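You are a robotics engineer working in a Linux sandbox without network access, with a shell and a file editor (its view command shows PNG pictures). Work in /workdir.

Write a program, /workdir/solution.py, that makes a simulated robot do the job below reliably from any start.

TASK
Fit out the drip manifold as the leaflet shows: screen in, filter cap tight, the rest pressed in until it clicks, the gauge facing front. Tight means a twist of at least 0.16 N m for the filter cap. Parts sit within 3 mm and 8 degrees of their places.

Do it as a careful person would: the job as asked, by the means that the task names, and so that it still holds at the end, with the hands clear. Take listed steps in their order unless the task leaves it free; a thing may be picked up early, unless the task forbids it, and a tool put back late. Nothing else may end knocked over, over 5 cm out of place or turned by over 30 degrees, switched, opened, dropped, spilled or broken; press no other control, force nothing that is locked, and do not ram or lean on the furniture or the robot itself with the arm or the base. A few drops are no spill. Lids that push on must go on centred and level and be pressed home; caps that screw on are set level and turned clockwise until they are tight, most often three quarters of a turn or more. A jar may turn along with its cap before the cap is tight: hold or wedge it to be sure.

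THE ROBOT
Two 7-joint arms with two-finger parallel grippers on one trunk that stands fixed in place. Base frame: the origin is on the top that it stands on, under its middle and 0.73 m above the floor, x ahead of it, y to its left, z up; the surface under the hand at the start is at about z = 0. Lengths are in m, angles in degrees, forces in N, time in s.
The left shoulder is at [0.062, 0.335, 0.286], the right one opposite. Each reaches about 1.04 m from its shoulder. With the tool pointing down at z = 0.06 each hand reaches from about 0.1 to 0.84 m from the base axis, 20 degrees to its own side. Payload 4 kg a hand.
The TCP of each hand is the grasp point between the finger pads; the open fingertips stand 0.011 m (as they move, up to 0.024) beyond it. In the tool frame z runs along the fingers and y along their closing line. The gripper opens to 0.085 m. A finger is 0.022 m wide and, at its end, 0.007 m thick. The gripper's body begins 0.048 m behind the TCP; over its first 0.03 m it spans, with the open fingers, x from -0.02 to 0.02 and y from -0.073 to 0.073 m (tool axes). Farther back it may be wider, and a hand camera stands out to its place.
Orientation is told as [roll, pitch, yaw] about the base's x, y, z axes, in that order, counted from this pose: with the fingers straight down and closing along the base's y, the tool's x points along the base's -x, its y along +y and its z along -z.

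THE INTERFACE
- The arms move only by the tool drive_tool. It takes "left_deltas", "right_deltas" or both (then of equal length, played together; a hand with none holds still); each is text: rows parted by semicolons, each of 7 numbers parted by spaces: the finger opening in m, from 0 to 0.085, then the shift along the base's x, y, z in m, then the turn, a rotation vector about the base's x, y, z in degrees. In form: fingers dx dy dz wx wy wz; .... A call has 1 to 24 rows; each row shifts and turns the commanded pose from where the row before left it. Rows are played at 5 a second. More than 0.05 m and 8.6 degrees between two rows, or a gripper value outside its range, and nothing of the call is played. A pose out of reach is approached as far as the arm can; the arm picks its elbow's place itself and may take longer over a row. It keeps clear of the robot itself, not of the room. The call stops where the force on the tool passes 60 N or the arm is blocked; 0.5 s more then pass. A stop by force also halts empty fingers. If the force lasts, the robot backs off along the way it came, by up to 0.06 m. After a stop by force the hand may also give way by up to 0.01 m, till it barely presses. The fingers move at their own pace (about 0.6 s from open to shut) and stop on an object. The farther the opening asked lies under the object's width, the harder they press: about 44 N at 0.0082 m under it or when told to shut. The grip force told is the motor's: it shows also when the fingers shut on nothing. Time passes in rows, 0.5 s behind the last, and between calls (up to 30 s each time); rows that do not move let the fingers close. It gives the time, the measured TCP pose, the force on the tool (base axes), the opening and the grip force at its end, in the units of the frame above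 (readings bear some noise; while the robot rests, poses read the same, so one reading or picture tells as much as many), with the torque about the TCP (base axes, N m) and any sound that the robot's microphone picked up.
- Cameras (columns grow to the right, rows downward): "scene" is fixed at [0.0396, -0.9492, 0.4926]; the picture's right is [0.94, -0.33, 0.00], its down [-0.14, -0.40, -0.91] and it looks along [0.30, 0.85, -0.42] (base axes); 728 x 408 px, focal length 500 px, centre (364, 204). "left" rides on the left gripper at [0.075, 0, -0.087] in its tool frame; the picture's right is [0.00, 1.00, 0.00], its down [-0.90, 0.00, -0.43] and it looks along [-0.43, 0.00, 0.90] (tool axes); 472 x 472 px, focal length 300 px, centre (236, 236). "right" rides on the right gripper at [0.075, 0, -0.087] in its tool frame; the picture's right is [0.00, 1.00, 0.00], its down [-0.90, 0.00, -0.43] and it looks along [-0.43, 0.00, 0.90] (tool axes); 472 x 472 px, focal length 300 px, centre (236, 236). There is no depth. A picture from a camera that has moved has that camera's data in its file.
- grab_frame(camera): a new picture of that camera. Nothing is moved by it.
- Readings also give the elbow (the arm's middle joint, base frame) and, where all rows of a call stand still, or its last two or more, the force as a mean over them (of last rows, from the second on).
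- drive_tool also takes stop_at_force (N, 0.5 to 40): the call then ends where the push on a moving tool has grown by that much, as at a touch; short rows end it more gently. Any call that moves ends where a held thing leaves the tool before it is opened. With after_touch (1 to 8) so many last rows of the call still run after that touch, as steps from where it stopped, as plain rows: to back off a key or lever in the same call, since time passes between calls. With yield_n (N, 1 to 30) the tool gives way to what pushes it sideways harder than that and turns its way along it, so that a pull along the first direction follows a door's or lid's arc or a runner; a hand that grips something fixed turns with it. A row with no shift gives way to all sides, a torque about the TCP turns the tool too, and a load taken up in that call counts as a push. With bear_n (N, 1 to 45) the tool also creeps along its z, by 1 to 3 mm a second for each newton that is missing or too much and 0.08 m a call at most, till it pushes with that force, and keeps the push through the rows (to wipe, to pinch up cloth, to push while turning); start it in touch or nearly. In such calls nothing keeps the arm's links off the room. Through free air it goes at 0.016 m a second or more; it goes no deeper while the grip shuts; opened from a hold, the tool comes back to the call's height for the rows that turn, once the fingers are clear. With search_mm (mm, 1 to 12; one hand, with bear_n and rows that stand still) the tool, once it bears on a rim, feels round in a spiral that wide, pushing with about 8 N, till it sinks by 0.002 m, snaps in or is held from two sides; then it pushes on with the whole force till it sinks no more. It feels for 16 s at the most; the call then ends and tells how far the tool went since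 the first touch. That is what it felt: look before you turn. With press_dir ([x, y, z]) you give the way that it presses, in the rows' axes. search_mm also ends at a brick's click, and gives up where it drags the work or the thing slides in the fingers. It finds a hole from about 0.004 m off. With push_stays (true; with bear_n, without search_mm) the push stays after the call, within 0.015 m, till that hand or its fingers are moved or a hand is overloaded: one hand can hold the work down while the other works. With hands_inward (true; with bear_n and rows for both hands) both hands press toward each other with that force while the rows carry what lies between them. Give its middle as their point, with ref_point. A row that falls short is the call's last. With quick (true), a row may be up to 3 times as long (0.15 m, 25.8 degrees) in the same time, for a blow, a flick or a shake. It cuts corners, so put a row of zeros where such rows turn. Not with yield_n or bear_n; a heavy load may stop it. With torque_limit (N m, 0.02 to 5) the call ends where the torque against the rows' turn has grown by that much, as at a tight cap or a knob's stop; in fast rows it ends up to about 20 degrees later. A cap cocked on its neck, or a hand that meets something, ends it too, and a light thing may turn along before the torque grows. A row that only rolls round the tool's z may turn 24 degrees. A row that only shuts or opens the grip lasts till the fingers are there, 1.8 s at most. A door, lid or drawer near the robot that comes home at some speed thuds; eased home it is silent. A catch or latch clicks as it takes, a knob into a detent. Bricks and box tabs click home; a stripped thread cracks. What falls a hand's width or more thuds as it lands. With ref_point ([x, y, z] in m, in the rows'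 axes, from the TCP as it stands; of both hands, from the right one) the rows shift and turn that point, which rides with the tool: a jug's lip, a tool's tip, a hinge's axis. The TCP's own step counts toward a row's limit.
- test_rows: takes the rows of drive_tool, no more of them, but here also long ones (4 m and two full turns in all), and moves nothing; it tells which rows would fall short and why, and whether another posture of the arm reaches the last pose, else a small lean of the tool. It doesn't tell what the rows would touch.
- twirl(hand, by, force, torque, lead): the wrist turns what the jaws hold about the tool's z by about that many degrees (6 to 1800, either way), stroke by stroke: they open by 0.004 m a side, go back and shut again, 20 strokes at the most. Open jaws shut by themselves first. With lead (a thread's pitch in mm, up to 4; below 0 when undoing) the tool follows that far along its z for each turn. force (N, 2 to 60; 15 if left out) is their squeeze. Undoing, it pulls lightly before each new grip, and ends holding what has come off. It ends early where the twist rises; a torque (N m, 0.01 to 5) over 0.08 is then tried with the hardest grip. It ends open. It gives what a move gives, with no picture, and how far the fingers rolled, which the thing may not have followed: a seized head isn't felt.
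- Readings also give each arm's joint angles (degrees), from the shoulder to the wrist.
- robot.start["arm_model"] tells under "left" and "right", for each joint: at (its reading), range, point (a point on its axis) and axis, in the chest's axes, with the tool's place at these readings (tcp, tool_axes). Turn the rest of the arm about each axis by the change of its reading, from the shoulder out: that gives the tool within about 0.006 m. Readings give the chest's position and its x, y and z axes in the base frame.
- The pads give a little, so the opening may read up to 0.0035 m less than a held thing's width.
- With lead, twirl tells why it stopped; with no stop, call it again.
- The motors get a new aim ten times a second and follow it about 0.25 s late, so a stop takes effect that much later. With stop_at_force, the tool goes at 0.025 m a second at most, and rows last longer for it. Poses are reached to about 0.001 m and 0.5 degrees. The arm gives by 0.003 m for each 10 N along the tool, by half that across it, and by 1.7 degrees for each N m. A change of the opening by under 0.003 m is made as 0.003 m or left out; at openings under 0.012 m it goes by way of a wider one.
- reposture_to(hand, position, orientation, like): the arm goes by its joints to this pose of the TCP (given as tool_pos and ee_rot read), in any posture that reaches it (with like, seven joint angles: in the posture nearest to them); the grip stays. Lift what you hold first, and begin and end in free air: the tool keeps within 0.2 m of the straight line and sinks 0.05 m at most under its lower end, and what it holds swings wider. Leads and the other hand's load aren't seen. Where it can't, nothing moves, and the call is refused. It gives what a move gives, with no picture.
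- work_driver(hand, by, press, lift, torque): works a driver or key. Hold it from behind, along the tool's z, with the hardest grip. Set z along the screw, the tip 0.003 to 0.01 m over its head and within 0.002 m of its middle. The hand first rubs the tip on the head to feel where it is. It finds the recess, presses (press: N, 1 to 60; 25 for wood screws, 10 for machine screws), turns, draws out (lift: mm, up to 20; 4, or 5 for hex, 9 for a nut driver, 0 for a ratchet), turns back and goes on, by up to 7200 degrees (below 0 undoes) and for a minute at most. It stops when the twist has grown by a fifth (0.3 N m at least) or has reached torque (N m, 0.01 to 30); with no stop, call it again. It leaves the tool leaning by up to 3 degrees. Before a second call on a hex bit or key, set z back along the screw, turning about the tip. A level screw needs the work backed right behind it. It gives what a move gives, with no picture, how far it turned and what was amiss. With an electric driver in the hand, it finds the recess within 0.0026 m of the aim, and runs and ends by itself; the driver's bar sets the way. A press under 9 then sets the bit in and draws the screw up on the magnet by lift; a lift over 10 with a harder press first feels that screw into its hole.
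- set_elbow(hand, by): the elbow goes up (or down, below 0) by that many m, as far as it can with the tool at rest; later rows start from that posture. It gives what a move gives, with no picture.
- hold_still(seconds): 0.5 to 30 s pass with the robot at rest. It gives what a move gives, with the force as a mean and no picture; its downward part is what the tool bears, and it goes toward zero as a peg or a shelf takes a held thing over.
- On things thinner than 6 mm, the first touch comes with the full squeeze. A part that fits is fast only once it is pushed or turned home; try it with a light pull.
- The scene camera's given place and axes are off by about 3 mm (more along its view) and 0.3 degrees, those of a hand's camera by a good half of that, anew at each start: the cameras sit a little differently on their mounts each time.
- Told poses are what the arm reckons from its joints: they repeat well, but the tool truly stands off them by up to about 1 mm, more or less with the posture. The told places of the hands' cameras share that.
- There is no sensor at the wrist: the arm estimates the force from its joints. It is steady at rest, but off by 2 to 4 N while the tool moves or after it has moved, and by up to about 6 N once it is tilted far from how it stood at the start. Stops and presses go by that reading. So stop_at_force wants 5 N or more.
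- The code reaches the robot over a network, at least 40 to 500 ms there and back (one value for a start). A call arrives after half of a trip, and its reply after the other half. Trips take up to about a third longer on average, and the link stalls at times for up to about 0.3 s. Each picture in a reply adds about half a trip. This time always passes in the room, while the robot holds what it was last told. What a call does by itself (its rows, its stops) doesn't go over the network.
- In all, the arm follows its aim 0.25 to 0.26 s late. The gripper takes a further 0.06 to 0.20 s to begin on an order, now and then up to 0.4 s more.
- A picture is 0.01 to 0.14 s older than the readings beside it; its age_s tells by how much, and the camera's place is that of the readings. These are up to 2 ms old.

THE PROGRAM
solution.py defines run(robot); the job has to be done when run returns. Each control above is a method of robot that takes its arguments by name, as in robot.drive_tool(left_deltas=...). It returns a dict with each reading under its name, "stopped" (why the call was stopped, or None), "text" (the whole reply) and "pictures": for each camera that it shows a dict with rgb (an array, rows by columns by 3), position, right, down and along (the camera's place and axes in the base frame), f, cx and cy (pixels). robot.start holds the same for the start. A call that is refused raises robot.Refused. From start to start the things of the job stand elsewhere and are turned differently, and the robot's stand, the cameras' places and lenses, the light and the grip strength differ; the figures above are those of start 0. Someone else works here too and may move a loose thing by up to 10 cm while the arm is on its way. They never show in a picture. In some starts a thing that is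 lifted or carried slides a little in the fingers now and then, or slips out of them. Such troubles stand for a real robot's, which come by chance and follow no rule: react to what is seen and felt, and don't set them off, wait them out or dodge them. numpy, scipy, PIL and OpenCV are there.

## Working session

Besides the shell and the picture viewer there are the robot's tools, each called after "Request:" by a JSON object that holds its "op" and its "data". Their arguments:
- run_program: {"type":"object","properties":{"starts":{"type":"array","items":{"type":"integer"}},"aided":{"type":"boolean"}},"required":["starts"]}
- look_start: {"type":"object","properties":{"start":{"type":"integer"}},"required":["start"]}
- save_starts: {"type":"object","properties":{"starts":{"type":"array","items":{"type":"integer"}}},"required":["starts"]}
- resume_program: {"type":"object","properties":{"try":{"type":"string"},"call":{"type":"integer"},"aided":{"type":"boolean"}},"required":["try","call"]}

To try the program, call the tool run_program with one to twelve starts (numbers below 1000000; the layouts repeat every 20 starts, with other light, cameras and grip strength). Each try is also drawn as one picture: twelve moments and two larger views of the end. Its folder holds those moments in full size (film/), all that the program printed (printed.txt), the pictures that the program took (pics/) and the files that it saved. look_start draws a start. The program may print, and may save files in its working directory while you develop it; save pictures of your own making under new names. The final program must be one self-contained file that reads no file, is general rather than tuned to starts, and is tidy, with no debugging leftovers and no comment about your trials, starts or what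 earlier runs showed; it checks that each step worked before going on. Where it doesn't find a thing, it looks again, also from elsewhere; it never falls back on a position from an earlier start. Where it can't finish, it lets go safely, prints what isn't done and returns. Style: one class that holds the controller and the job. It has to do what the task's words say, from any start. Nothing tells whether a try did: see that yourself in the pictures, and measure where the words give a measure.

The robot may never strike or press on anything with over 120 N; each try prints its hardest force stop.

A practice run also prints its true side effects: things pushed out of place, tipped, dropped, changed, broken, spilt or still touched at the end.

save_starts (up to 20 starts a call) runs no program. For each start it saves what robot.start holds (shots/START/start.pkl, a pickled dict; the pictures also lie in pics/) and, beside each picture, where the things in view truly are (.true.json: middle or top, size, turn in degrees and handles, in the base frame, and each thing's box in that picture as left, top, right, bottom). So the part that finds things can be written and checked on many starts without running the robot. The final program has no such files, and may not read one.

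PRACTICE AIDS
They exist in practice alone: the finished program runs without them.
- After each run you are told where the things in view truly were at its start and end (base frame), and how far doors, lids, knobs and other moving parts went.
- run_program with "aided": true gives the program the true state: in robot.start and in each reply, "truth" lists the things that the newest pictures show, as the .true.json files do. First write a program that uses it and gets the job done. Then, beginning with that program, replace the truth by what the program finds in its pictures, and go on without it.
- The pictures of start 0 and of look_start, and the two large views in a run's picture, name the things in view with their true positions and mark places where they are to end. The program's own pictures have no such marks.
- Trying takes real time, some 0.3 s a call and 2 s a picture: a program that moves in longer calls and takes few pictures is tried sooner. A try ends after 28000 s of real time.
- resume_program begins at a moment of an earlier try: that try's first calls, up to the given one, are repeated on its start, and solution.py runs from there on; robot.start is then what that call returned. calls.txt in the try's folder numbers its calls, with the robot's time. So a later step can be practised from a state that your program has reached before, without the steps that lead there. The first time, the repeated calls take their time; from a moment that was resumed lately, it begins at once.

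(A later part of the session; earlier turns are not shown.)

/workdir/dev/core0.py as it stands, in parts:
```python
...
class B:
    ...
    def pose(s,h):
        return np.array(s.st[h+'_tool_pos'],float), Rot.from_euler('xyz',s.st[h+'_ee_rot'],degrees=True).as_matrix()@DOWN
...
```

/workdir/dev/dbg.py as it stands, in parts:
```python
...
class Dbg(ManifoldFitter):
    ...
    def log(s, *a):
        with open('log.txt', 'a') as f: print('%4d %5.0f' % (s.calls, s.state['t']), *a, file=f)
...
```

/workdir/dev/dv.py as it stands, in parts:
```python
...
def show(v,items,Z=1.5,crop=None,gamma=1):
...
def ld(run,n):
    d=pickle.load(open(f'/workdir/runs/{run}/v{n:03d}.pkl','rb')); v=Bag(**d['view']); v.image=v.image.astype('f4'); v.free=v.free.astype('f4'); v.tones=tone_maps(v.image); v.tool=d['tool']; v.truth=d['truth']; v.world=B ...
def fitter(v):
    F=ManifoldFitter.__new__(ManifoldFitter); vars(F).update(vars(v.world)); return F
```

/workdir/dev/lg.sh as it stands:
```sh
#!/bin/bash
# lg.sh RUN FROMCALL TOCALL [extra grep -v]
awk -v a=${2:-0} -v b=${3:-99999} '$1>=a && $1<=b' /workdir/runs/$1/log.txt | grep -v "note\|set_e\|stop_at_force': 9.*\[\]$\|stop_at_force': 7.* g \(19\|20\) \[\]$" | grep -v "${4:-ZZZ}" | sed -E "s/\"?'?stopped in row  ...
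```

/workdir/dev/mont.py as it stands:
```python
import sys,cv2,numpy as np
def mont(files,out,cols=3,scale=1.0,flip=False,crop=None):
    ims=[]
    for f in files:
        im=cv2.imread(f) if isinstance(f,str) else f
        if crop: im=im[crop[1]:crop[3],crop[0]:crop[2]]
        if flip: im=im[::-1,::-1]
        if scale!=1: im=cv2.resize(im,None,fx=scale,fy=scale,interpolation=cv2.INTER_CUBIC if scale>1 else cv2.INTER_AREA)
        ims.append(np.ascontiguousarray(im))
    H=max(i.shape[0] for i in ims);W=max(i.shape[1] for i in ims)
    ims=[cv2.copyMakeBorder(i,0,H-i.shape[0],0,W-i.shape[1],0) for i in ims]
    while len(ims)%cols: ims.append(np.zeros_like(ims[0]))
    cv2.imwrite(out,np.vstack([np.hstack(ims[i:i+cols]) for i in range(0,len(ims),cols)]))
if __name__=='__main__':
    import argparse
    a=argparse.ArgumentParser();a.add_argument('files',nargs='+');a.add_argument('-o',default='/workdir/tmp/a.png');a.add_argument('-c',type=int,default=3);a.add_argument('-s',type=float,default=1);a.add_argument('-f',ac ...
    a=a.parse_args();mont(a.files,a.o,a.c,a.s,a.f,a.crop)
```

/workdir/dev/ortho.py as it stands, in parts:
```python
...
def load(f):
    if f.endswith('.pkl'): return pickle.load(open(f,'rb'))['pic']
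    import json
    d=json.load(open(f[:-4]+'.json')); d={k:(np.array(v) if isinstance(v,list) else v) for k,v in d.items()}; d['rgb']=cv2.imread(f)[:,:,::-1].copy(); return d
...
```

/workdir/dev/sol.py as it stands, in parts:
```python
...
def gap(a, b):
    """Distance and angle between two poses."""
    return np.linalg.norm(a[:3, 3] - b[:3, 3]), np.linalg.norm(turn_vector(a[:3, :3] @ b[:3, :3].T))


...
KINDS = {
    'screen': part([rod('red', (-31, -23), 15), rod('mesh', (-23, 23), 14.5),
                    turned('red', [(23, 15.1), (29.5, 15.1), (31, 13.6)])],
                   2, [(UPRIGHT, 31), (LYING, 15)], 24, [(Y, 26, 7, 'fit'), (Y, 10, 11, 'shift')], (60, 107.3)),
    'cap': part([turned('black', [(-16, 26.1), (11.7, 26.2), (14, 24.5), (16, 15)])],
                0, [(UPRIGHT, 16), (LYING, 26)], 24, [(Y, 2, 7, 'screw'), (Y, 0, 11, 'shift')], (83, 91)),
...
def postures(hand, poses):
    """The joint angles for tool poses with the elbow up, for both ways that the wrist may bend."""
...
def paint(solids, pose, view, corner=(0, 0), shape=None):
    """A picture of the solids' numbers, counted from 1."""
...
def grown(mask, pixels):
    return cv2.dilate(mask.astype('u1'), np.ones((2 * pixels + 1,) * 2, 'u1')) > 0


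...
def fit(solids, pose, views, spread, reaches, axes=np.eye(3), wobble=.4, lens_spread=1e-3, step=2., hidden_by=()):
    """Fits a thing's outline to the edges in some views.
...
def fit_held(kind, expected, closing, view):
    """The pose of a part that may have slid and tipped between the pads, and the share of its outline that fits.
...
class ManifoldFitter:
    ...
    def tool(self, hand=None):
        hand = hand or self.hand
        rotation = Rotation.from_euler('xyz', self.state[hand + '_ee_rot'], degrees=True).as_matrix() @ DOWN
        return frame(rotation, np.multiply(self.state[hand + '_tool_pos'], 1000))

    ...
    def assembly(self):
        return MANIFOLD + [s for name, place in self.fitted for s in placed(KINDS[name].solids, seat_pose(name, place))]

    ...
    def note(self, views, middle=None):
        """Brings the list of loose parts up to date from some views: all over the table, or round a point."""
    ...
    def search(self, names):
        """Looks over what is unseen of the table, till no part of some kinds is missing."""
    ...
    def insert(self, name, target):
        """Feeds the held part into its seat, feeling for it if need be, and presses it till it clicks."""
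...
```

```bash
cd /workdir; dev/lg.sh 020_start1 195 1000 | cut -c1-170 | head -40; awk '$1>=195 && $1<=260' runs/020_start1/log.txt | grep "note" | cut -c1-150 | sed -E 's/ +/ /g' | head -12; cat > tmp/t22.py <<'EOF'
import sys; sys.path.insert(0,'/workdir/dev')
from dv import *
run=sys.argv[1]; name=sys.argv[2]; last=None
for n in range(1,int(sys.argv[3])):
    try: T=pickle.load(open(f'/workdir/runs/{run}/v{n:03d}.pkl','rb'))['truth']
    except FileNotFoundError: break
    for t in T:
        if name in t['name']:
            p=np.array(t['centre'])*1000
            if last is None or np.linalg.norm(p-last)>2: print(n,p,t.get('yaw'),t.get('tilt'),end=' | '); last=p
print()
EOF
python3 tmp/t22.py 020_start1 board 330; python3 tmp/t22.py 020_start1 gauge 330;  python3 tmp/t22.py 020_start1 handle 330
```

```text
 195 448 STEP gauge (-12, 0)
 195 448 SEARCH [gauge] 1031
 397 801 searched [gauge] 0
 397 801 SEARCH [gauge] 1237
 409 826 searched [] 801
 414 834 SEARCH [gauge] 1239
 517 1016 searched [] 358
 521 1021 SEARCH [gauge] 1237
 527 1030 searched [] 937
 531 1035 SEARCH [gauge] 1237
 576 1117 searched [] 314
 580 1124 SEARCH [gauge] 1238
 600 1160 searched [] 1101
 606 1173 SEARCH [gauge] 1239
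 760 1436 searched [gauge] 0
 760 1436 SEARCH [gauge] 1239
 763 1443 searched [] 1098
 768 1450 SETBACK LookupError: no loose gauge is seen
 769 1453 STEP yellow (62, 35)
 775 1462 plan yellow [262.4 -449.9 33.9] axis [3. -9. 3.] t0.81 e0.56 TRUE-est [1.6 -1.1 -3.9] tilt 0 | right cost 1.6 w 19 lean 33 38 seats 0.2s
 781 1473 v275 picked w 18.9 g 40
 783 1478 v276 line fit [-0.6 0.7 -0.1] 1deg s0.42 TRUE-est [2. -3. -0.9] tilt 72 corr None z 89.7
 783 1478 SETBACK RuntimeError: the manifold is not where it was
 786 1486 r {saf: 7} p [453. -337.1 49.9] F [2.6, 0.3, 1.8] w 18.9 g 41 [TOUCH]
 801 1509 SEARCH [yellow] 1238
 930 1728 searched [yellow] 0
 937 1739 shove yellow [369.4 -525.9 16.5] None 6.0s
 937 1739 plan yellow [369.4 -525.9 16.5] axis [-3. -10. 0.] t0.75 e0.92 TRUE-est [-0.4 -1.1 1.5] tilt 91 | left cost inf w 19 lean 1 90 seats 0.3s
 937 1739 SETBACK LookupError: the yellow cannot be grasped where it is
 938 1747 STEP blue (100, 35)
 942 1752 SEARCH [blue] 1238
 954 1772 searched [] 910
 958 1776 SEARCH [blue] 1238
 974 1800 searched [] 838
 978 1804 SEARCH [blue] 1238
 992 1829 searched [] 840
 997 1836 shove blue [292.6 -460.9 18.6] (right, array([-0., -20., 0.]), array([309.7, -424.4, 41.6])) 2.1s
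1000 1848 r {saf: 10} p [310.3 -462.8 41.5] F [1.1, 1.1, 1.1] w 3.6 g 0 []
 197 450 v46 note
 199 453 v47 note sto[394 162 16] sto[ 358 -213 27]
 202 458 v48 note
 205 464 v49 note
 210 475 v50 note gre[ 502 -136 18]
 212 479 v51 note
 214 482 v52 note gre[ 531 -384 18] sto[ 497 -402 17] sto[ 254 -411 17] sto[ 369 -539 8] sto[ 261 -296 17]
 216 487 v53 note blu[ 293 -461 19] sto[ 264 -403 26] yel[ 263 -450 35] sto[ 108 -376 8]
 218 490 v54 note gre[ 530 -383 18] sto[ 497 -400 17] yel[ 364 -526 10] yel[ 245 -442 18] sto[ 248 -394 17]
 220 493 v55 note blu[ 293 -462 19] sto[ 264 -404 26] yel[ 262 -452 34] sto[ 107 -378 7]
 222 496 v56 note gre[ 530 -384 18] sto[ 497 -401 17] yel[ 262 -452 30] sto[ 244 -405 17] yel[ 362 -533 10] sto[ 297 -460 21]
 224 500 v57 note sto[ 497 -400 17] gre[ 531 -383 18] yel[ 366 -528 10] blu[ 292 -461 18]
2 [375. -70.  12.] -90.0 0 | 38 [393. -65.  12.] -92.0 0 | 44 [ 369. -103.   12.] -91.0 0 | 206 [ 545.  -70. -150.] -90.0 0 | 207 [ 369. -103.   12.] -91.0 0 | 
1 [395. 190.  45.] -90.0 0 | 38 [424. 195.  45.] -137.0 0 | 44 [386. 151.  47.] -127.0 19 | 
1 [214. 191.  17.] -77.0 90 | 38 [475. 271.  17.] 30.0 90 | 41 [474. 269.  19.] 176.0 0 | 44 [325.  68.  96.] 89.0 1 | 45 [321.  70.  65.] 90.0 12 | 
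```

```bash
cd /workdir; cat > tmp/v4.py <<'EOF'
import sys; sys.path.insert(0,'/workdir/dev')
from dv import *
ims=[]
for a in sys.argv[1:]:
    run,n=a.split(':'); v=ld(run,int(n)); F=fitter(v); items=[]
    if F.held:
        k=KINDS[F.held.name]; e=v.tool@np.linalg.inv(F.held.grasp); pose,s=fit_held(k,e,v.tool[:3,1],v); items.append((k.solids,pose)); v.free*=~grown(paint(k.solids,pose,v),3)
    m,s,_=fit(F.assembly(), F.manifold, [v], (3, 3, .4, .1, .1, .6), (9, 6, 3, 2, 2), wobble=0, step=3)
    print(a,(m-F.manifold)[:3,3],gap(m,F.manifold)[1],s,[np.array(t['centre'])*1000-m[:3,3] for t in v.truth if t['name']=='drip manifold'])
    ims.append(show(v,items+[(F.assembly(),m)],1.6))
mont(ims,'/workdir/tmp/a.png',2)
EOF
python3 tmp/v4.py 020_start1:44 020_start1:45
```

```text
020_start1:44 [-5.71 -0.    0.1 ] 0.7383125872860465 [0.59] [array([ -0.45, -30.47,  42.02])]
020_start1:45 [-5.62  1.07 -0.03] 0.7703933766433885 [0.52] [array([ -0.54, -31.55,  42.15])]
```

View /workdir/tmp/a.png

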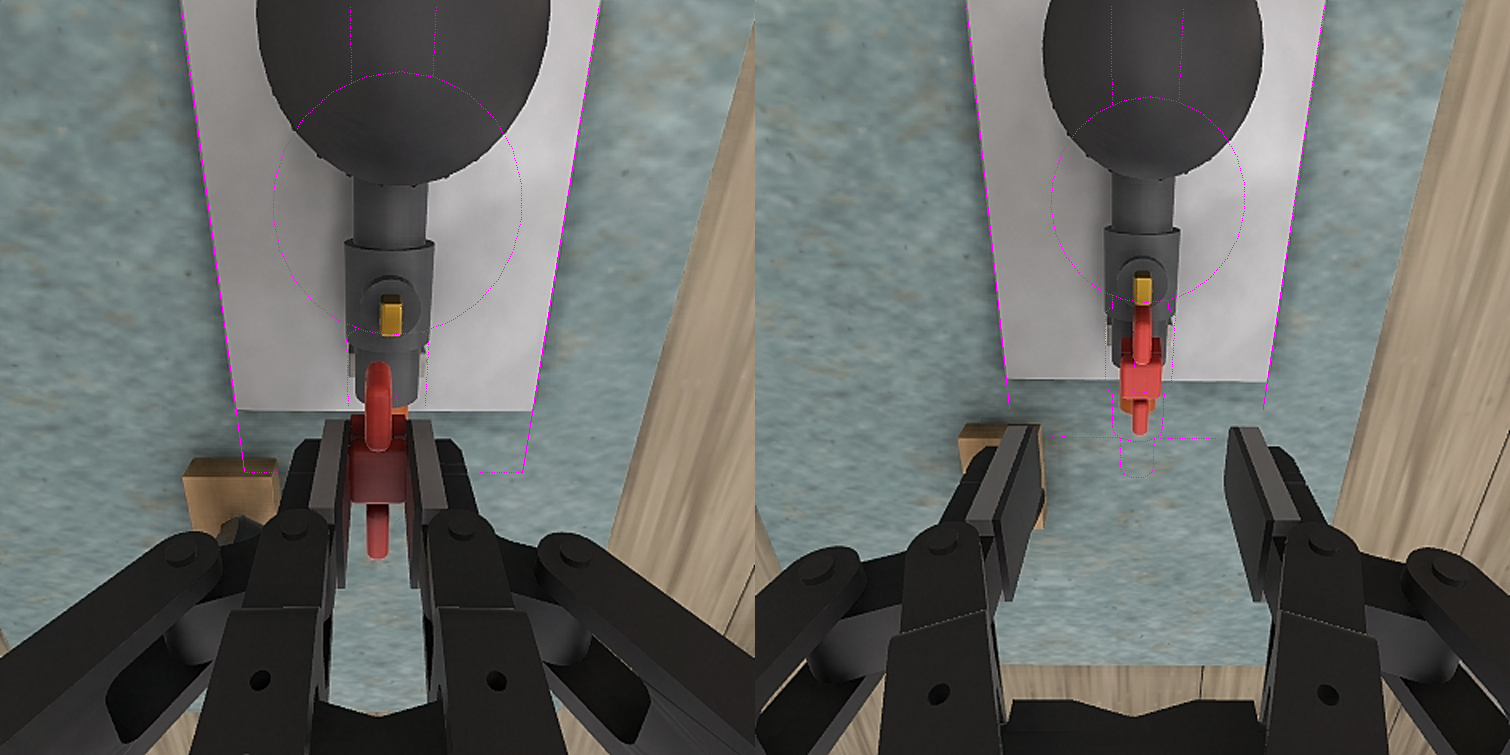

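```bash
cd /workdir; cat > tmp/t23.py <<'EOF'
import sys; sys.path.insert(0,'/workdir/dev')
from dv import *
run=sys.argv[1]; name=sys.argv[2]
for n in range(int(sys.argv[3]),int(sys.argv[4])):
    d=pickle.load(open(f'/workdir/runs/{run}/v{n:03d}.pkl','rb'))
    print(n,d['view']['hand'][0],d['tool'][:3,3].round().astype(int),[(t.pose[:3,3].round().astype(int).tolist()) for t in d['world']['loose'] if t.name==name],[(t['centre'],t['yaw']) for t in d['truth'] if name in t['name'] or 'board' in t['name']])
EOF
python3 tmp/t23.py 020_start1 gauge 30 45; awk '$1>=126 && $1<=178' runs/020_start1/log.txt | grep -v "plan\|picked" | cut -c1-200 | sed -E 's/ +/ /g'
```

```text
30 l [324   6 118] [[395, 189, 45]] [([0.395, 0.19, 0.045], -90.0), ([0.375, -0.07, 0.012], -90.0)]
31 l [450 286 135] [[395, 189, 45]] [([0.395, 0.19, 0.045], -90.0), ([0.375, -0.07, 0.012], -90.0)]
32 l [340 286 134] [[395, 189, 45]] [([0.395, 0.19, 0.045], -90.0), ([0.375, -0.07, 0.012], -90.0)]
33 l [395 292  83] [[394, 189, 48]] [([0.395, 0.19, 0.045], -90.0), ([0.375, -0.07, 0.012], -90.0)]
34 l [324   7 118] [[394, 189, 48]] [([0.395, 0.19, 0.045], -90.0), ([0.375, -0.07, 0.012], -90.0)]
35 l [277 161 116] [[394, 189, 48]] [([0.395, 0.19, 0.045], -90.0), ([0.375, -0.07, 0.012], -90.0)]
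36 l [171 134 115] [[394, 189, 48]] [([0.395, 0.19, 0.045], -90.0), ([0.375, -0.07, 0.012], -90.0)]
37 l [215 187  78] [] [([0.395, 0.19, 0.045], -90.0), ([0.375, -0.07, 0.012], -90.0)]
38 l [443 316 126] [] [([0.424, 0.195, 0.045], -137.0), ([0.393, -0.065, 0.012], -92.0)]
39 l [497 219 125] [] [([0.424, 0.195, 0.045], -137.0), ([0.393, -0.065, 0.012], -92.0)]
40 r [482 257  74] [] [([0.424, 0.195, 0.045], -137.0), ([0.393, -0.065, 0.012], -92.0)]
41 l [424 294 135] [] [([0.424, 0.194, 0.045], -121.0), ([0.393, -0.065, 0.012], -92.0)]
42 l [520 240 136] [] [([0.424, 0.194, 0.045], -121.0), ([0.393, -0.065, 0.012], -92.0)]
43 l [474 268  78] [] [([0.424, 0.194, 0.045], -121.0), ([0.393, -0.065, 0.012], -92.0)]
44 l [325  69 113] [] [([0.386, 0.151, 0.047], -127.0), ([0.369, -0.103, 0.012], -91.0)]
 126 319 STEP handle (-140, 0)
 127 322 set_e l {'by': 0.3} p [324. 7.4 146.7] F [1.1, -1.4, -0.1] w 75.1 g 0 ['left hand out of reach, approached as far as the arm can: row 1']
 131 327 v36 note han[214 191 17]
 135 335 drive l {'stop_at_force': 9} p [215.1 186.2 36.2] F [0.0, -1.4, 1.8] w 32.8 g 0 []
 139 343 drive l {'stop_at_force': 7} p [478.2 273. 37. ] F [0.8, -1.4, -0.1] w 20.4 g 28 []
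 142 348 set_e l {'by': 0.3} p [478.1 273.2 81.9] F [0.4, -1.3, -0.8] w 34.3 g 0 ['left hand out of reach, approached as far as the arm can: row 1']
 147 354 v39 note han[474 270 17]
 148 358 set_e l {'by': 0.3} p [496.9 219.2 125.4] F [-0.6, -0.3, -1.6] w 85.2 g 0 ['left hand out of reach, approached as far as the arm can: row 1']
 150 362 set_e r {'by': 0.3} p [ 141.6 -720.1 219.9] F [0.8, 0.4, 0.5] w 32.8 g 0 ['right hand out of reach, approached as far as the arm can: row 1']
 156 378 drive r {'stop_at_force': 9} p [481.4 257.7 32. ] F [1.8, 0.8, 0.3] w 64.8 g 0 []
 161 389 drive r {'stop_at_force': 7} p [474.7 256. 42.7] F [1.3, 1.7, 1.8] w 52.0 g 24 ["stopped in row 6 (right hand): the force on the tool changed by as much as was asked; the commanded 
 169 405 v42 note han[474 268 19]
 170 407 set_e l {'by': 0.3} p [520.2 240.3 137.3] F [0.5, -1.4, -0.5] w 85.2 g 0 ['left hand out of reach, approached as far as the arm can: row 1']
 174 415 drive l {'stop_at_force': 9} p [473.4 268.2 35.8] F [3.4, 0.7, 1.3] w 28.1 g 0 []
 178 421 v44 line fit [ 0.1 -0.9 -0.6] 2deg s0.97 TRUE-est [ 0.4 -0.5 -0. ] tilt 1 corr [-4. 0.6 0.5] z 92.1 q [ 22. 28. -30. 116. 20. 41. 26.]
```

```bash
cd /workdir
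dev/lg.sh 020_start4 45 215 "see_home\|stands" | cut -c1-175 | grep -v "saf: 7.*\[\]$" | head -48
```

```text
 51 96 searched [] 841
 51 96 board [327.3 29.5] man [274.3 29.6 -0. ] [-0.1 0. -90. ] {left: array([-0.5, -0.3, 2. , -0.1, -0.1, 0. ]), right: array([0.4, 0.1, -0.5, -0.1, 0. , 0. ])}
 51 96 STEP screen (-78, 0)
 56 104 plan screen [354.3 359.2 40.1] axis [-0. -0. 10.] t0.92 e0.88 TRUE-est [-0.3 0.8 -0.1] tilt 0 | left cost 0.2 w 30 lean 15 15 seats 0.3s
 63 118 v21 picked w 30.1 g 36
 65 121 v22 line fit [0. -0.4 0.1] 0deg s0.74 TRUE-est [0.9 -0.2 0.6] tilt 0 corr [0.4 -0.2 -0.5] z 104.6
 67 126 l {saf: 6} p [276.6 107. 145.8] F [0.9, -0.7, 1.3] w 30.1 g 36 []
 72 135 STEP cap (-78, 0)
 76 140 plan cap [245. 362.3 25.3] axis [-0. 0. 10.] t0.94 e0.98 TRUE-est [0. 0.7 -0.3] tilt 0 | left cost 1.6 w 52 lean 25 25 [388.1 386.7 43.2] 1.1s
 82 153 l {} p [248.3 362.9 74.2] F [0.9, -2.1, 0.2] w 45.5 g 0 [stopped in row 3 (left hand): the held thing left the tool]
 82 153 SETBACK RuntimeError: the cap slipped out of the fingers
 83 154 SEARCH [cap] 1226
 85 156 searched [] 1104
 89 161 plan cap [246.4 360.8 25.2] axis [-0. 0. 10.] t0.93 e0.99 TRUE-est [-0.4 1.2 -0.2] tilt 0 | left cost 1.6 w 52 lean 25 25 [388.1 386.7 43.2] 1.1s
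 95 171 v30 picked w 50.4 g 28
 103 184 plan cap [387.7 389.4 25.1] axis [-0. 0. 10.] t0.92 e0.91 TRUE-est [0.3 0.6 -0.1] tilt 0 | left cost 0.1 w 52 lean 0 0 seats 0.3s
 109 194 v33 picked w 52.2 g 36
 111 198 v34 line fit [-1.9 -0.2 1.5] 6deg s0.62 TRUE-est [0.2 0.1 0.6] tilt 0 corr [1.9 -0.6 -1.5] z 98.5
 113 201 l {saf: 6} p [276. 107.4 105.7] F [0.6, -0.8, 0.6] w 52.2 g 36 [TOUCH]
 114 266 twirl l {by: 1200, force: 20, lead: 3, torque: 0.27} p [274.9 107.9 99.7] F [1.7, -1.6, 0.8] w 64.8 g 0 [fingers rolled: 990.0, strokes: 6]
 115 289 twirl l {by: 1200, force: 20, lead: 3, torque: 0.27} p [274.5 107.9 99.5] F [0.3, -0.8, 0.2] w 64.8 g 0 [fingers rolled: 69.0, strokes: 3, stopped: the twist at the w
 116 290 STEP handle (-140, 0)
 121 302 plan handle [168.3 253.1 16.4] axis [-6. 8. -0.] t0.94 e0.79 TRUE-est [0.7 0.9 0.6] tilt 90 | right cost 5.9 w 52 lean 32 32 [427.9 128.6 33.7] 1.4s
 131 328 v37 picked w 52.2 g 36
 140 345 plan handle [428. 129.9 16.4] axis [5. -9. -0.] t0.93 e0.84 TRUE-est [-1. 0.1 0.6] tilt 90 | right cost 2.8 w 52 lean 45 45 [427.3 113.2 33.5] 2.1s
 146 362 v40 picked w 52.2 g 37
 156 384 plan handle [425.6 129.9 18.9] axis [-0. 0. 10.] t0.95 e0.94 TRUE-est [-0.6 0.1 0.1] tilt 0 | right cost 0.0 w 15 lean 0 0 seats 0.2s
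 162 396 v43 picked w 14.7 g 46
 164 400 v44 line fit [0.7 -1.4 1. ] 2deg s0.95 TRUE-est [-1. -1.4 -0.4] tilt 0 corr [1.3 1.1 -0.8] z 91.3
 166 404 r {saf: 6} p [275.6 171. 94.5] F [0.1, -0.3, 2.4] w 14.7 g 47 []
 168 408 r {bear_n: 30.290000000000003} p [275.8 171.5 90.5] F [-3.5, -8.4, 31.0] w 14.7 g 47 [heard: snap]
 170 411 STEP gauge (-12, 0)
 174 416 plan gauge [346.3 289.6 45.1] axis [-0. 0. 10.] t0.82 e0.90 TRUE-est [-1.3 0.4 -0.1] tilt 0 | right cost 0.3 w 18 lean 15 15 seats 0.2s
 180 426 v47 picked w 17.8 g 47
 182 430 v48 line fit [0.4 1. -0.4] 0deg s0.52 TRUE-est [-1.1 0.3 -4.8] tilt 3 corr [1.7 -0.3 0.1] z 118.2
 184 434 r {saf: 6} p [275.9 39.6 124.9] F [0.1, 0.8, 2.5] w 17.8 g 47 []
 185 436 r {saf: 7} p [276.1 39.5 124.5] F [0.7, 0.3, 3.2] w 17.8 g 47 [TOUCH]
 186 453 r {bear_n: 10, search_mm: 4} p [276.2 40.7 124.1] F [-2.0, -2.2, 9.7] w 17.8 g 47 [the right tool went since the first touch: [0.0003, 0.001, -0.0004]]
 187 454 r {saf: 7} p [276.4 41. 124.2] F [-1.3, -1.3, 2.5] w 17.8 g 46 [TOUCH]
 187 454 SETBACK RuntimeError: the gauge did not go in
 196 468 SEARCH [gauge] 1227
```

```bash
cd /workdir; grep -n "travel failed" runs/020_start7/log.txt | awk 'NR<=3 || NR>=30' | cut -c1-330 | sed -E 's/ +/ /g'; awk '$1<=45' runs/020_start7/log.txt | grep -v note | head -12 | cut -c1-200| sed -E 's/ +/ /g'; grep -n "STEP\|SETBACK\|SEARCH\|searched" runs/020_start7/log.txt | cut -c1-110 | sed -E 's/ +/ /g' | head -20
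```

```text
68: 156 417 travel failed the right hand did not arrive: it fell short to [ 140. -720. 220.] gap [362.9 92.3] q [ 9. 80. 125. 102. 91. -106. -175.] want [[78.0, 17.0, 103.0, 0.0, 60.0, 102.0], [78.0, 17.0, 103.0, -180.0, -60.0, -78.0]]
72: 159 421 travel failed the right hand did not arrive: it fell short to [ 140. -720. 220.] gap [366.3 92.7] q [ 11. 76. 120. 102. 94. -100. -175.] want [[78.0, 17.0, 103.0, 0.0, 60.0, 102.0], [78.0, 17.0, 103.0, -180.0, -60.0, -78.0]]
76: 162 424 travel failed the right hand did not arrive: it fell short to [ 140. -720. 220.] gap [369.9 92.6] q [ 11. 75. 118. 102. 94. -99. -176.] want [[78.0, 17.0, 103.0, 0.0, 60.0, 102.0], [78.0, 17.0, 103.0, -180.0, -60.0, -78.0]]
172: 233 525 travel failed the right hand did not arrive: it fell short to [ 120.2 -136. 140.5] gap [716. 135.7] q [ 10. 48. 92. 115. 93. -44. -175.] want [[-42.0, 19.0, 132.0, 24.0, 55.0, 23.0], [-42.0, 19.0, 132.0, -156.0, -55.0, -157.0]]
175: 235 527 travel failed the right hand did not arrive: it fell short to [ 117.2 -148.7 140.5] gap [690.8 143.7] q [ 12. 58. 102. 115. 91. -57. -176.] want [[-47.0, 20.0, 130.0, 18.0, 57.0, 18.0], [-47.0, 20.0, 130.0, -162.0, -57.0, -162.0]]
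182: 244 555 travel failed the right hand did not arrive: it fell short to [ 140. -720. 220.] gap [209.6 50.9] q [ -30. 42. 85. 114. 99. -35. -176.] want [[78.0, 17.0, 103.0, 0.0, 60.0, 102.0], [78.0, 17.0, 103.0, -180.0, -60.0, -78.0]]
185: 246 557 travel failed the right hand did not arrive: it fell short to [ 140. -720. 220.] gap [209. 50.6] q [ -30. 46. 90. 115. 96. -40. -175.] want [[78.0, 17.0, 103.0, 0.0, 60.0, 102.0], [78.0, 17.0, 103.0, -180.0, -60.0, -78.0]]
188: 248 559 travel failed the right hand did not arrive: it fell short to [ 140. -720. 220.] gap [208.8 50.3] q [ -30. 55. 99. 115. 92. -52. -175.] want [[78.0, 17.0, 103.0, 0.0, 60.0, 102.0], [78.0, 17.0, 103.0, -180.0, -60.0, -78.0]]
191: 250 561 travel failed the right hand did not arrive: it fell short to [ 140. -720. 220.] gap [208.6 50.3] q [ -30. 52. 96. 115. 93. -48. -175.] want [[78.0, 17.0, 103.0, 0.0, 60.0, 102.0], [78.0, 17.0, 103.0, -180.0, -60.0, -78.0]]
194: 252 563 travel failed the right hand did not arrive: it fell short to [ 140. -720. 220.] gap [208.6 50.3] q [ -30. 51. 95. 115. 94. -46. -175.] want [[78.0, 17.0, 103.0, 0.0, 60.0, 102.0], [78.0, 17.0, 103.0, -180.0, -60.0, -78.0]]
197: 254 565 travel failed the right hand did not arrive: it fell short to [ 140. -720. 220.] gap [208.6 50.3] q [ -30. 49. 94. 115. 95. -44. -175.] want [[78.0, 17.0, 103.0, 0.0, 60.0, 102.0], [78.0, 17.0, 103.0, -180.0, -60.0, -78.0]]
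200: 256 567 travel failed the right hand did not arrive: it fell short to [ 140. -720. 220.] gap [208.6 50.3] q [ -30. 49. 94. 115. 95. -44. -175.] want [[78.0, 17.0, 103.0, 0.0, 60.0, 102.0], [78.0, 17.0, 103.0, -180.0, -60.0, -78.0]]
203: 258 569 travel failed the right hand did not arrive: it fell short to [ 140. -720. 220.] gap [208.6 50.3] q [ -30. 49. 94. 115. 95. -44. -175.] want [[78.0, 17.0, 103.0, 0.0, 60.0, 102.0], [78.0, 17.0, 103.0, -180.0, -60.0, -78.0]]
206: 260 571 travel failed the right hand did not arrive: it fell short to [ 140. -720. 220.] gap [208.6 50.3] q [ -30. 49. 94. 115. 95. -44. -175.] want [[78.0, 17.0, 103.0, 0.0, 60.0, 102.0], [78.0, 17.0, 103.0, -180.0, -60.0, -78.0]]
209: 262 573 travel failed the right hand did not arrive: it fell short to [ 140. -720. 220.] gap [208.6 50.3] q [ -30. 49. 94. 115. 95. -44. -175.] want [[78.0, 17.0, 103.0, 0.0, 60.0, 102.0], [78.0, 17.0, 103.0, -180.0, -60.0, -78.0]]
212: 264 575 travel failed the right hand did not arrive: it fell short to [ 140. -720. 220.] gap [208.6 50.3] q [ -30. 49. 94. 115. 95. -44. -175.] want [[78.0, 17.0, 103.0, 0.0, 60.0, 102.0], [78.0, 17.0, 103.0, -180.0, -60.0, -78.0]]
215: 266 577 travel failed the right hand did not arrive: it fell short to [ 140. -720. 220.] gap [208.6 50.3] q [ -30. 49. 94. 115. 95. -44. -175.] want [[78.0, 17.0, 103.0, 0.0, 60.0, 102.0], [78.0, 17.0, 103.0, -180.0, -60.0, -78.0]]
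218: 268 579 travel failed the right hand did not arrive: it fell short to [ 140. -720. 220.] gap [208.6 50.3] q [ -30. 49. 94. 115. 95. -44. -175.] want [[78.0, 17.0, 103.0, 0.0, 60.0, 102.0], [78.0, 17.0, 103.0, -180.0, -60.0, -78.0]]
221: 270 581 travel failed the right hand did not arrive: it fell short to [ 140. -720. 220.] gap [208.6 50.3] q [ -30. 49. 94. 115. 95. -44. -175.] want [[78.0, 17.0, 103.0, 0.0, 60.0, 102.0], [78.0, 17.0, 103.0, -180.0, -60.0, -78.0]]
224: 272 583 travel failed the right hand did not arrive: it fell short to [ 140. -720. 220.] gap [208.6 50.3] q [ -30. 49. 94. 115. 95. -44. -175.] want [[78.0, 17.0, 103.0, 0.0, 60.0, 102.0], [78.0, 17.0, 103.0, -180.0, -60.0, -78.0]]
227: 274 585 travel failed the right hand did not arrive: it fell short to [ 140. -720. 220.] gap [208.6 50.3] q [ -30. 49. 94. 115. 95. -44. -175.] want [[78.0, 17.0, 103.0, 0.0, 60.0, 102.0], [78.0, 17.0, 103.0, -180.0, -60.0, -78.0]]
230: 276 587 travel failed the right hand did not arrive: it fell short to [ 140. -720. 220.] gap [208.6 50.3] q [ -30. 49. 94. 115. 95. -44. -175.] want [[78.0, 17.0, 103.0, 0.0, 60.0, 102.0], [78.0, 17.0, 103.0, -180.0, -60.0, -78.0]]
233: 278 589 travel failed the right hand did not arrive: it fell short to [ 140. -720. 220.] gap [208.6 50.3] q [ -30. 49. 94. 115. 95. -44. -175.] want [[78.0, 17.0, 103.0, 0.0, 60.0, 102.0], [78.0, 17.0, 103.0, -180.0, -60.0, -78.0]]
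236: 280 591 travel failed the right hand did not arrive: it fell short to [ 140. -720. 220.] gap [208.6 50.3] q [ -30. 49. 94. 115. 95. -44. -175.] want [[78.0, 17.0, 103.0, 0.0, 60.0, 102.0], [78.0, 17.0, 103.0, -180.0, -60.0, -78.0]]
239: 282 593 travel failed the right hand did not arrive: it fell short to [ 140. -720. 220.] gap [208.6 50.3] q [ -30. 49. 94. 115. 95. -44. -175.] want [[78.0, 17.0, 103.0, 0.0, 60.0, 102.0], [78.0, 17.0, 103.0, -180.0, -60.0, -78.0]]
242: 284 595 travel failed the right hand did not arrive: it fell short to [ 140. -720. 220.] gap [208.6 50.3] q [ -30. 49. 94. 115. 95. -44. -175.] want [[78.0, 17.0, 103.0, 0.0, 60.0, 102.0], [78.0, 17.0, 103.0, -180.0, -60.0, -78.0]]
245: 286 596 travel failed the right hand did not arrive: it fell short to [ 140. -720. 220.] gap [208.6 50.3] q [ -30. 49. 94. 115. 95. -44. -175.] want [[78.0, 17.0, 103.0, 0.0, 60.0, 102.0], [78.0, 17.0, 103.0, -180.0, -60.0, -78.0]]
248: 288 598 travel failed the right hand did not arrive: it fell short to [ 140. -720. 220.] gap [208.6 50.3] q [ -30. 49. 94. 115. 95. -44. -175.] want [[78.0, 17.0, 103.0, 0.0, 60.0, 102.0], [78.0, 17.0, 103.0, -180.0, -60.0, -78.0]]
251: 290 600 travel failed the right hand did not arrive: it fell short to [ 140. -720. 220.] gap [208.6 50.3] q [ -30. 49. 94. 115. 95. -44. -175.] want [[78.0, 17.0, 103.0, 0.0, 60.0, 102.0], [78.0, 17.0, 103.0, -180.0, -60.0, -78.0]]
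254: 292 602 travel failed the right hand did not arrive: it fell short to [ 140. -720. 220.] gap [208.6 50.3] q [ -30. 49. 94. 115. 95. -44. -175.] want [[78.0, 17.0, 103.0, 0.0, 60.0, 102.0], [78.0, 17.0, 103.0, -180.0, -60.0, -78.0]]
257: 294 604 travel failed the right hand did not arrive: it fell short to [ 140. -720. 220.] gap [208.6 50.3] q [ -30. 49. 94. 115. 95. -44. -175.] want [[78.0, 17.0, 103.0, 0.0, 60.0, 102.0], [78.0, 17.0, 103.0, -180.0, -60.0, -78.0]]
260: 296 606 travel failed the right hand did not arrive: it fell short to [ 140. -720. 220.] gap [208.6 50.3] q [ -30. 49. 94. 115. 95. -44. -175.] want [[78.0, 17.0, 103.0, 0.0, 60.0, 102.0], [78.0, 17.0, 103.0, -180.0, -60.0, -78.0]]
263: 298 608 travel failed the right hand did not arrive: it fell short to [ 140. -720. 220.] gap [208.6 50.3] q [ -30. 49. 94. 115. 95. -44. -175.] want [[78.0, 17.0, 103.0, 0.0, 60.0, 102.0], [78.0, 17.0, 103.0, -180.0, -60.0, -78.0]]
269: 306 629 travel failed the right hand did not arrive: stopped in row 10 (left hand): the arm was blocked (hand on the other arm); the commanded pose is now the measured one to [447.5 170.6 153.3] gap [221.6 47.5] q [ 72. 47. 22. 78. 79. -3. -74.] want [[-50.0, 44.0, 72.0, 6.0, 54.0, -28.0], [-50.0, 44.0, 72.0, -174
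274: 308 632 travel failed the right hand did not arrive: stopped in row 6 (right hand): the arm was blocked (hand on the other arm); the commanded pose is now the measured one to [ 140. -720. 220.] gap [1118. 129.] q [ 60. 43. 4. 80. 73. 4. -71.] want [[78.0, 17.0, 103.0, 0.0, 60.0, 102.0], [78.0, 17.0, 103.0, -180
276: 309 634 travel failed the right hand did not arrive: stopped in row 7 (left hand): the arm was blocked (hand on the other arm); the commanded pose is now the measured one to [ 140. -720. 220.] gap [1030.9 150.6] q [ 44. 36. -10. 84. 61. 19. -68.] want [[78.0, 17.0, 103.0, 0.0, 60.0, 102.0], [78.0, 17.0, 103.0, -18
278: 310 636 travel failed the right hand did not arrive: stopped in row 5 (left hand): the arm was blocked (hand on the other arm); the commanded pose is now the measured one to [ 140. -720. 220.] gap [971.6 164.2] q [ 35. 31. -15. 87. 48. 23. -65.] want [[78.0, 17.0, 103.0, 0.0, 60.0, 102.0], [78.0, 17.0, 103.0, -180.
 1 1 set_e l {'by': 0.3} p [535.7 88.6 281.6] F [0.1, 0.4, 1.2] w 85.3 g 0 ['left hand out of reach, approached as far as the arm can: row 1']
 3 7 set_e r {'by': 0.3} p [ 493.2 -414.7 301.3] F [0.4, -0.1, -1.0] w 85.3 g 0 ['right hand out of reach, approached as far as the arm can: row 1']
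 23 43 SEARCH ['green', 'yellow'] 677
 25 50 set_e r {'by': 0.3} p [ 140.4 -719.3 219.7] F [-1.2, -0.7, 0.7] w 85.3 g 0 ['right hand out of reach, approached as far as the arm can: row 1']
 30 60 set_e r {'by': 0.3} p [570.7 8.3 192. ] F [0.1, -1.5, 1.1] w 85.3 g 0 ['right hand out of reach, approached as far as the arm can: row 1']
 32 62 searched [] 616
 32 62 board [376.8 -68.3] man [331.9 44.9 -1.2] [ 0.1 -0.6 5.4] {'left': array([-0.4, 0.4, -1.4, -0.1, -0.1, 0. ]), 'right': array([-1.9, 0.3, 0.6, 0.1, -0. , -0.1])}
 33 66 set_e r {'by': 0.3} p [ 278.6 -198. 140.2] F [-1.8, -3.2, -0.5] w 85.3 g 0 ['right hand out of reach, approached as far as the arm can: row 1']
 37 70 plan yellow [ 212.9 -149.4 18.6] axis [10. 1. 0.] t0.82 e0.90 TRUE-est [-0.9 0.4 -0.6] tilt 90 | right cost 3.0 w 19 lean 15 15 [ 301.3 -110.9 37.2] 1.0s
 41 79 drive r {'stop_at_force': 9} p [ 218.7 -149. 36.8] F [-2.9, -4.3, 1.9] w 32.0 g 0 []
 43 82 v15 picked w 18.7 g 28 q [ 29. 28. -11. 132. -6. 33. -31.]
 45 86 drive r {'stop_at_force': 7} p [ 299.6 -111.2 37.3] F [0.1, -1.9, 0.8] w 18.7 g 28 []
5: 23 43 SEARCH ['green', 'yellow'] 677
11: 32 62 searched [] 616
19: 47 89 STEP screen (-78, 0)
29: 68 136 STEP cap (-78, 0)
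41: 96 187 SETBACK RuntimeError: the cap has shifted in the fingers
53: 120 335 STEP handle (-140, 0)
69: 156 417 SETBACK RuntimeError: the right hand did not arrive: it fell short
73: 159 421 SETBACK RuntimeError: the right hand did not arrive: it fell short
77: 162 424 SETBACK RuntimeError: the right hand did not arrive: it fell short
81: 165 428 SETBACK RuntimeError: the right hand did not arrive: it fell short
85: 168 431 SETBACK RuntimeError: the right hand did not arrive: it fell short
89: 171 434 SETBACK RuntimeError: the right hand did not arrive: it fell short
93: 174 437 SETBACK RuntimeError: the right hand did not arrive: it fell short
97: 177 441 SETBACK RuntimeError: the right hand did not arrive: it fell short
101: 180 444 SETBACK RuntimeError: the right hand did not arrive: it fell short
105: 183 447 SETBACK RuntimeError: the right hand did not arrive: it fell short
109: 186 450 SETBACK RuntimeError: the right hand did not arrive: it fell short
113: 189 454 SETBACK RuntimeError: the right hand did not arrive: it fell short
114: 190 454 STEP gauge (-12, 0)
118: 193 461 SETBACK RuntimeError: the right hand did not arrive: it fell short
```

```bash
cd /workdir; sed -n 53,68p runs/020_start7/log.txt | cut -c1-260 | sed -E 's/ +/ /g; s/TRUE-est \[[^]]*\]//'; sed -n 150,157p runs/020_start7/calls.txt | cut -c1-120; python3 - <<'EOF'
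import sys; sys.path.insert(0,'/workdir/dev')
from dv import *
for n in range(29,36):
    d=pickle.load(open(f'/workdir/runs/020_start7/v{n:03d}.pkl','rb')); h=d['view']['hand']
    print(n,h,d['tool'][:3,3].round(),postures(h,d['tool']).round().tolist())
EOF
```

```text
 120 335 STEP handle (-140, 0)
 121 338 set_e l {'by': 0.3} p [253.2 38.3 142.7] F [-0.9, 1.2, 0.4] w 74.4 g 0 ['left hand out of reach, approached as far as the arm can: row 1']
 125 345 v33 note han[182 265 9]
 125 345 plan handle [182.3 265.3 9.2] axis [ -3. -10. -0.] t0.94 e0.87  tilt 90 | left cost 7.4 w 20 lean 35 45 [307.7 271.7 35.1] 1.1s
 129 354 drive l {'stop_at_force': 9} p [189.6 262.2 29.1] F [0.6, -0.3, -1.1] w 32.8 g 0 []
 131 357 v34 picked w 19.5 g 29 q [ 39. 39. 24. 131. -18. 50. 18.]
 133 361 drive l {'stop_at_force': 7} p [307.8 272. 35.4] F [-1.0, -0.6, 0.8] w 19.5 g 28 []
 136 366 set_e l {'by': 0.3} p [308. 271.7 80.1] F [1.2, 0.8, -2.4] w 33.5 g 0 ['left hand out of reach, approached as far as the arm can: row 1']
 140 370 v36 note gau[395 190 45] han[296 272 16]
 140 370 plan handle [295.9 271.9 16.5] axis [ 0. -10. 0.] t0.95 e0.84  tilt 90 | right cost 4.3 w 52 lean 38 52 [296.8 254.7 31.5] 1.4s
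 142 378 set_e r {'by': 0.3} p [ 140.2 -720. 220.3] F [-0.5, -2.6, 0.0] w 32.8 g 0 ['right hand out of reach, approached as far as the arm can: row 1']
 147 392 drive r {'stop_at_force': 9} p [297.7 258.7 33.5] F [0.9, -3.2, 0.1] w 64.7 g 0 []
 149 394 v37 picked w 52.0 g 29 q [ 40. 51. -30. 102. -37. -0. -104.]
 152 403 drive r {'stop_at_force': 7} p [297. 255.3 34. ] F [1.4, -3.7, 3.7] w 52.0 g 29 []
 156 417 drive r {} p [ 493.8 -639.2 219.4] F [-0.6, -1.5, 0.5] w 66.0 g 0 ['right hand out of reach, approached as far as the arm can: row 5 (row 5: joint 7 at its end (1 is at the shoulder); short by 0.024 m and 5.0 degrees)']
 156 417 travel failed the right hand did not arrive: it fell short to [ 140. -720. 220.] gap [362.9 92.3] q [ 9. 80. 125. 102. 91. -106. -175.] want [[78.0, 17.0, 103.0, 0.0, 60.0, 102.0], [78.0, 17.0, 103.0, -180.0, -60.0, -78.0]]
150 400.0 s drive_tool
151 401.3 s drive_tool
152 403.2 s drive_tool
153 404.5 s drive_tool
154 406.8 s drive_tool
155 414.1 s drive_tool
156 417.4 s drive_tool
157 418.3 s drive_tool
29 left [430. 286. 134.] [[-17.0, 25.0, 113.0, 17.0, 47.0, -119.0], [-17.0, 25.0, 113.0, -163.0, -47.0, 61.0]]
30 left [376. 292.  82.] [[-7.0, 24.0, 128.0, 1.0, 28.0, 38.0], [-7.0, 24.0, 128.0, -179.0, -28.0, -142.0]]
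31 left [253.  38. 116.] [[-57.0, 22.0, 120.0, 1.0, 37.0, 102.0], [-57.0, 22.0, 120.0, -179.0, -37.0, -78.0]]
32 left [252. 212.  92.] [[-49.0, 32.0, 123.0, 16.0, 54.0, 13.0], [-49.0, 32.0, 123.0, -164.0, -54.0, -167.0]]
33 left [146. 184.  92.] [[-67.0, 29.0, 129.0, 5.0, 51.0, 4.0], [-67.0, 29.0, 129.0, -175.0, -51.0, -176.0]]
34 left [190. 263.  72.] [[-22.0, 36.0, 130.0, -4.0, 50.0, -2.0], [-22.0, 36.0, 130.0, 176.0, -50.0, 178.0]]
35 left [354. 313. 116.] [[-6.0, 26.0, 117.0, 3.0, 52.0, 7.0], [-6.0, 26.0, 117.0, -177.0, -52.0, -173.0]]
```

```bash
cd /workdir; python3 - <<'EOF'
import re,glob,numpy as np
np.set_printoptions(precision=1,suppress=True)
N=0; C=[]
for f in sorted(glob.glob('runs/0[12][0-9]_*/log.txt')):
    if f<'runs/017': continue
    step=None
    for l in open(f):
        if 'STEP' in l: step=l.split()[3]
        m=re.search(r'v(\d+) line fit \[(.*?)\] (\d+)deg s(\S+) TRUE-est \[(.*?)\] tilt (\d+) corr (\S+)',l)
        if m:
            N+=1; fit=np.array(m[2].split(),float); t=np.array(m[5].split(),float)
            if step=='cap': C.append((int(m[3]),float(m[4]),np.linalg.norm(fit),np.linalg.norm(t)))
            if np.linalg.norm(t)>2.8 or int(m[6])>4 or m[7]=='None': print(f[5:-8],m[1],step,'fit',fit,m[3],'s',m[4],'true',t,'tilt',m[6],'REJ' if m[7]=='None' else '')
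print(N); print(np.array(C).T)
EOF
grep -A3 "^ 156" runs/020_start7/log.txt | cut -c1-200 | sed -E 's/ +/ /g' | tail -4; dev/lg.sh 020_start9 0 999 | grep -B5 -A1 "SETBACK R" | cut -c1-180 | sed -E 's/TRUE-est/T/' | head -40
```

```text
019_start0 574 stopper fit [-0.4 -0.9 -1.6] 13 s 0.93 true [-0.7 -0.6 -2.2] tilt 0 REJ
019_start5 42 gauge fit [ 0.2 -0.6 -1.2] 1 s 0.53 true [-0.4 -1.  -1.2] tilt 7 
019_start5 56 blue fit [-0.3 -0.5 -1. ] 2 s 0.78 true [-2.3  1.2 -1.1] tilt 0 
020_start1 30 cap fit [-1.7 -0.3  1.3] 8 s 0.53 true [1.6 1.  0.2] tilt 0 REJ
020_start1 276 yellow fit [-0.6  0.7 -0.1] 1 s 0.42 true [ 2.  -3.  -0.9] tilt 72 REJ
020_start20 62 yellow fit [-0.2 -0.3  1.6] 1 s 0.82 true [ 0.9 -0.2 -0. ] tilt 0 REJ
020_start4 48 gauge fit [ 0.4  1.  -0.4] 0 s 0.52 true [-1.1  0.3 -4.8] tilt 3 
020_start7 27 cap fit [-1.2 -0.2  0.9] 8 s 0.62 true [0.9 0.5 0.1] tilt 1 REJ
020_start9 53 blue fit [ 1.7 -1.1 -0.1] 15 s 0.69 true [-0.9  0.4 -1.5] tilt 1 REJ
154
[[6.  2.  4.  3.  0.  2.  2.  6.  8.  1.  0.  6.  5.  8.  6.  4. ]
 [0.6 0.7 0.8 0.7 0.7 0.7 0.7 0.6 0.5 0.6 0.6 0.6 0.7 0.6 0.6 0.6]
 [2.1 0.6 1.7 1.5 0.9 1.7 1.6 2.7 2.2 0.6 0.7 2.4 1.6 1.5 1.5 2.3]
 [0.8 1.8 1.  1.9 2.  0.6 0.5 0.5 1.9 1.2 2.  0.6 0.9 1.  1.1 0.5]]
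 156 417 SETBACK RuntimeError: the right hand did not arrive: it fell short
 158 420 set_e r {'by': 0.3} p [ 494. -639.1 219.6] F [-0.8, -1.8, 0.7] w 66.0 g 0 ['right hand out of reach, approached as far as the arm can: row 1']
 159 421 drive r {} p [ 497.1 -638.6 221. ] F [-1.6, -2.3, 0.2] w 66.0 g 0 ['right hand out of reach, approached as far as the arm can: row 1 (row 1: joint 7 at its end (1 is at the shoulder)
 159 421 travel failed the right hand did not arrive: it fell short to [ 140. -720. 220.] gap [366.3 92.7] q [ 11. 76. 120. 102. 94. -100. -175.] want [[78.0, 17.0, 103.0, 0.0, 60.0, 102.
 160 460 l {saf: 7} p [307.2 43.2 116. ] F [-1.5, 1.4, 0.6] w 18.0 g 50 [TOUCH]
 161 462 l {bear_n: 32.76} p [307.2 42.6 114.8] F [-6.1, 7.8, 32.8] w 18.0 g 50 [heard: snap]
 163 466 STEP yellow (62, 35)
 168 474 plan yellow [166.8 -121.2 9.6] axis [1. 10. 0.] t0.77 e0.95 T [-0.8 0.2 -0.6] tilt 90 | left cost 3.4 w 19 lean 38 51 seats 0.3s
 169 477 travel failed the left hand did not arrive: there is no clear way to [167.4 -110.7 69.9] gap [82.8 72.6]
 169 477 SETBACK RuntimeError: the left hand did not arrive: there is no clear way
 174 484 plan yellow [166.9 -121.2 9.6] axis [1. 10. 0.] t0.77 e0.95 T [-0.9 0.2 -0.6] tilt 90 | left cost 2.5 w 19 lean 0 0 [419.1 -123. 35.2] 0.9s
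--
 215 568 v49 picked w 18.7 g 31
 217 572 r {saf: 7} p [478.4 -328.3 36.2] F [-1.2, -0.3, 2.6] w 18.7 g 32 []
 224 582 plan blue [477.1 -324.9 18.6] axis [5. -9. 0.] t0.83 e0.79 T [-1.1 0.9 -0.6] tilt 90 | right cost 1.2 w 19 lean 52 38 seats 0.3s
 231 598 v52 picked w 18.7 g 51
 234 606 v53 line fit [1.7 -1.1 -0.1] 15deg s0.69 T [-0.9 0.4 -1.5] tilt 1 corr None z 89.2
 234 606 SETBACK RuntimeError: the blue has shifted in the fingers
 238 617 r {saf: 7} p [485.1 -339. 34.8] F [4.3, -0.4, -0.9] w 18.7 g 51 []
--
 327 796 r {saf: 7} p [500.2 98.1 89.1] F [-1.0, -1.9, 4.5] w 15.6 g 51 []
 328 798 r {bear_n: 33.28} p [500.1 98.5 84.6] F [-7.6, -10.9, 30.3] w 15.6 g 50 [heard: snap]
 330 802 STEP blue (62, -35)
 335 811 plan blue [337.1 -393.6 18.6] axis [4. -9. -0.] t0.89 e0.73 T [-0.1 -0.4 -0.6] tilt 91 | right cost 5.7 w 22 skew lean 0 0 [477.7 -325.5 36. ] 0.7s
 340 823 r {saf: 9} p [338.1 -393.6 46.2] F [-1.0, 1.8, 0.3] w 34.8 g 0 [TOUCH]
 340 823 SETBACK RuntimeError: the fingers met something beside the blue
 345 832 plan blue [337.3 -393.6 18.6] axis [4. -9. -0.] t0.92 e0.78 T [-0.3 -0.4 -0.6] tilt 91 | right cost 5.7 w 22 skew lean 0 0 [477.7 -325.5 36. ] 0.8s
 349 841 r {saf: 9} p [338.3 -392.9 45.8] F [-2.6, -0.2, 1.6] w 35.3 g 0 [TOUCH]
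 349 841 SETBACK RuntimeError: the fingers met something beside the blue
 355 850 plan blue [337.1 -393.2 18.6] axis [4. -9. -0.] t0.89 e0.73 T [-0.1 -0.8 -0.6] tilt 91 | right cost 6.4 w 24 skew lean 0 0 [477.8 -325.6 36. ] 0.8s
```

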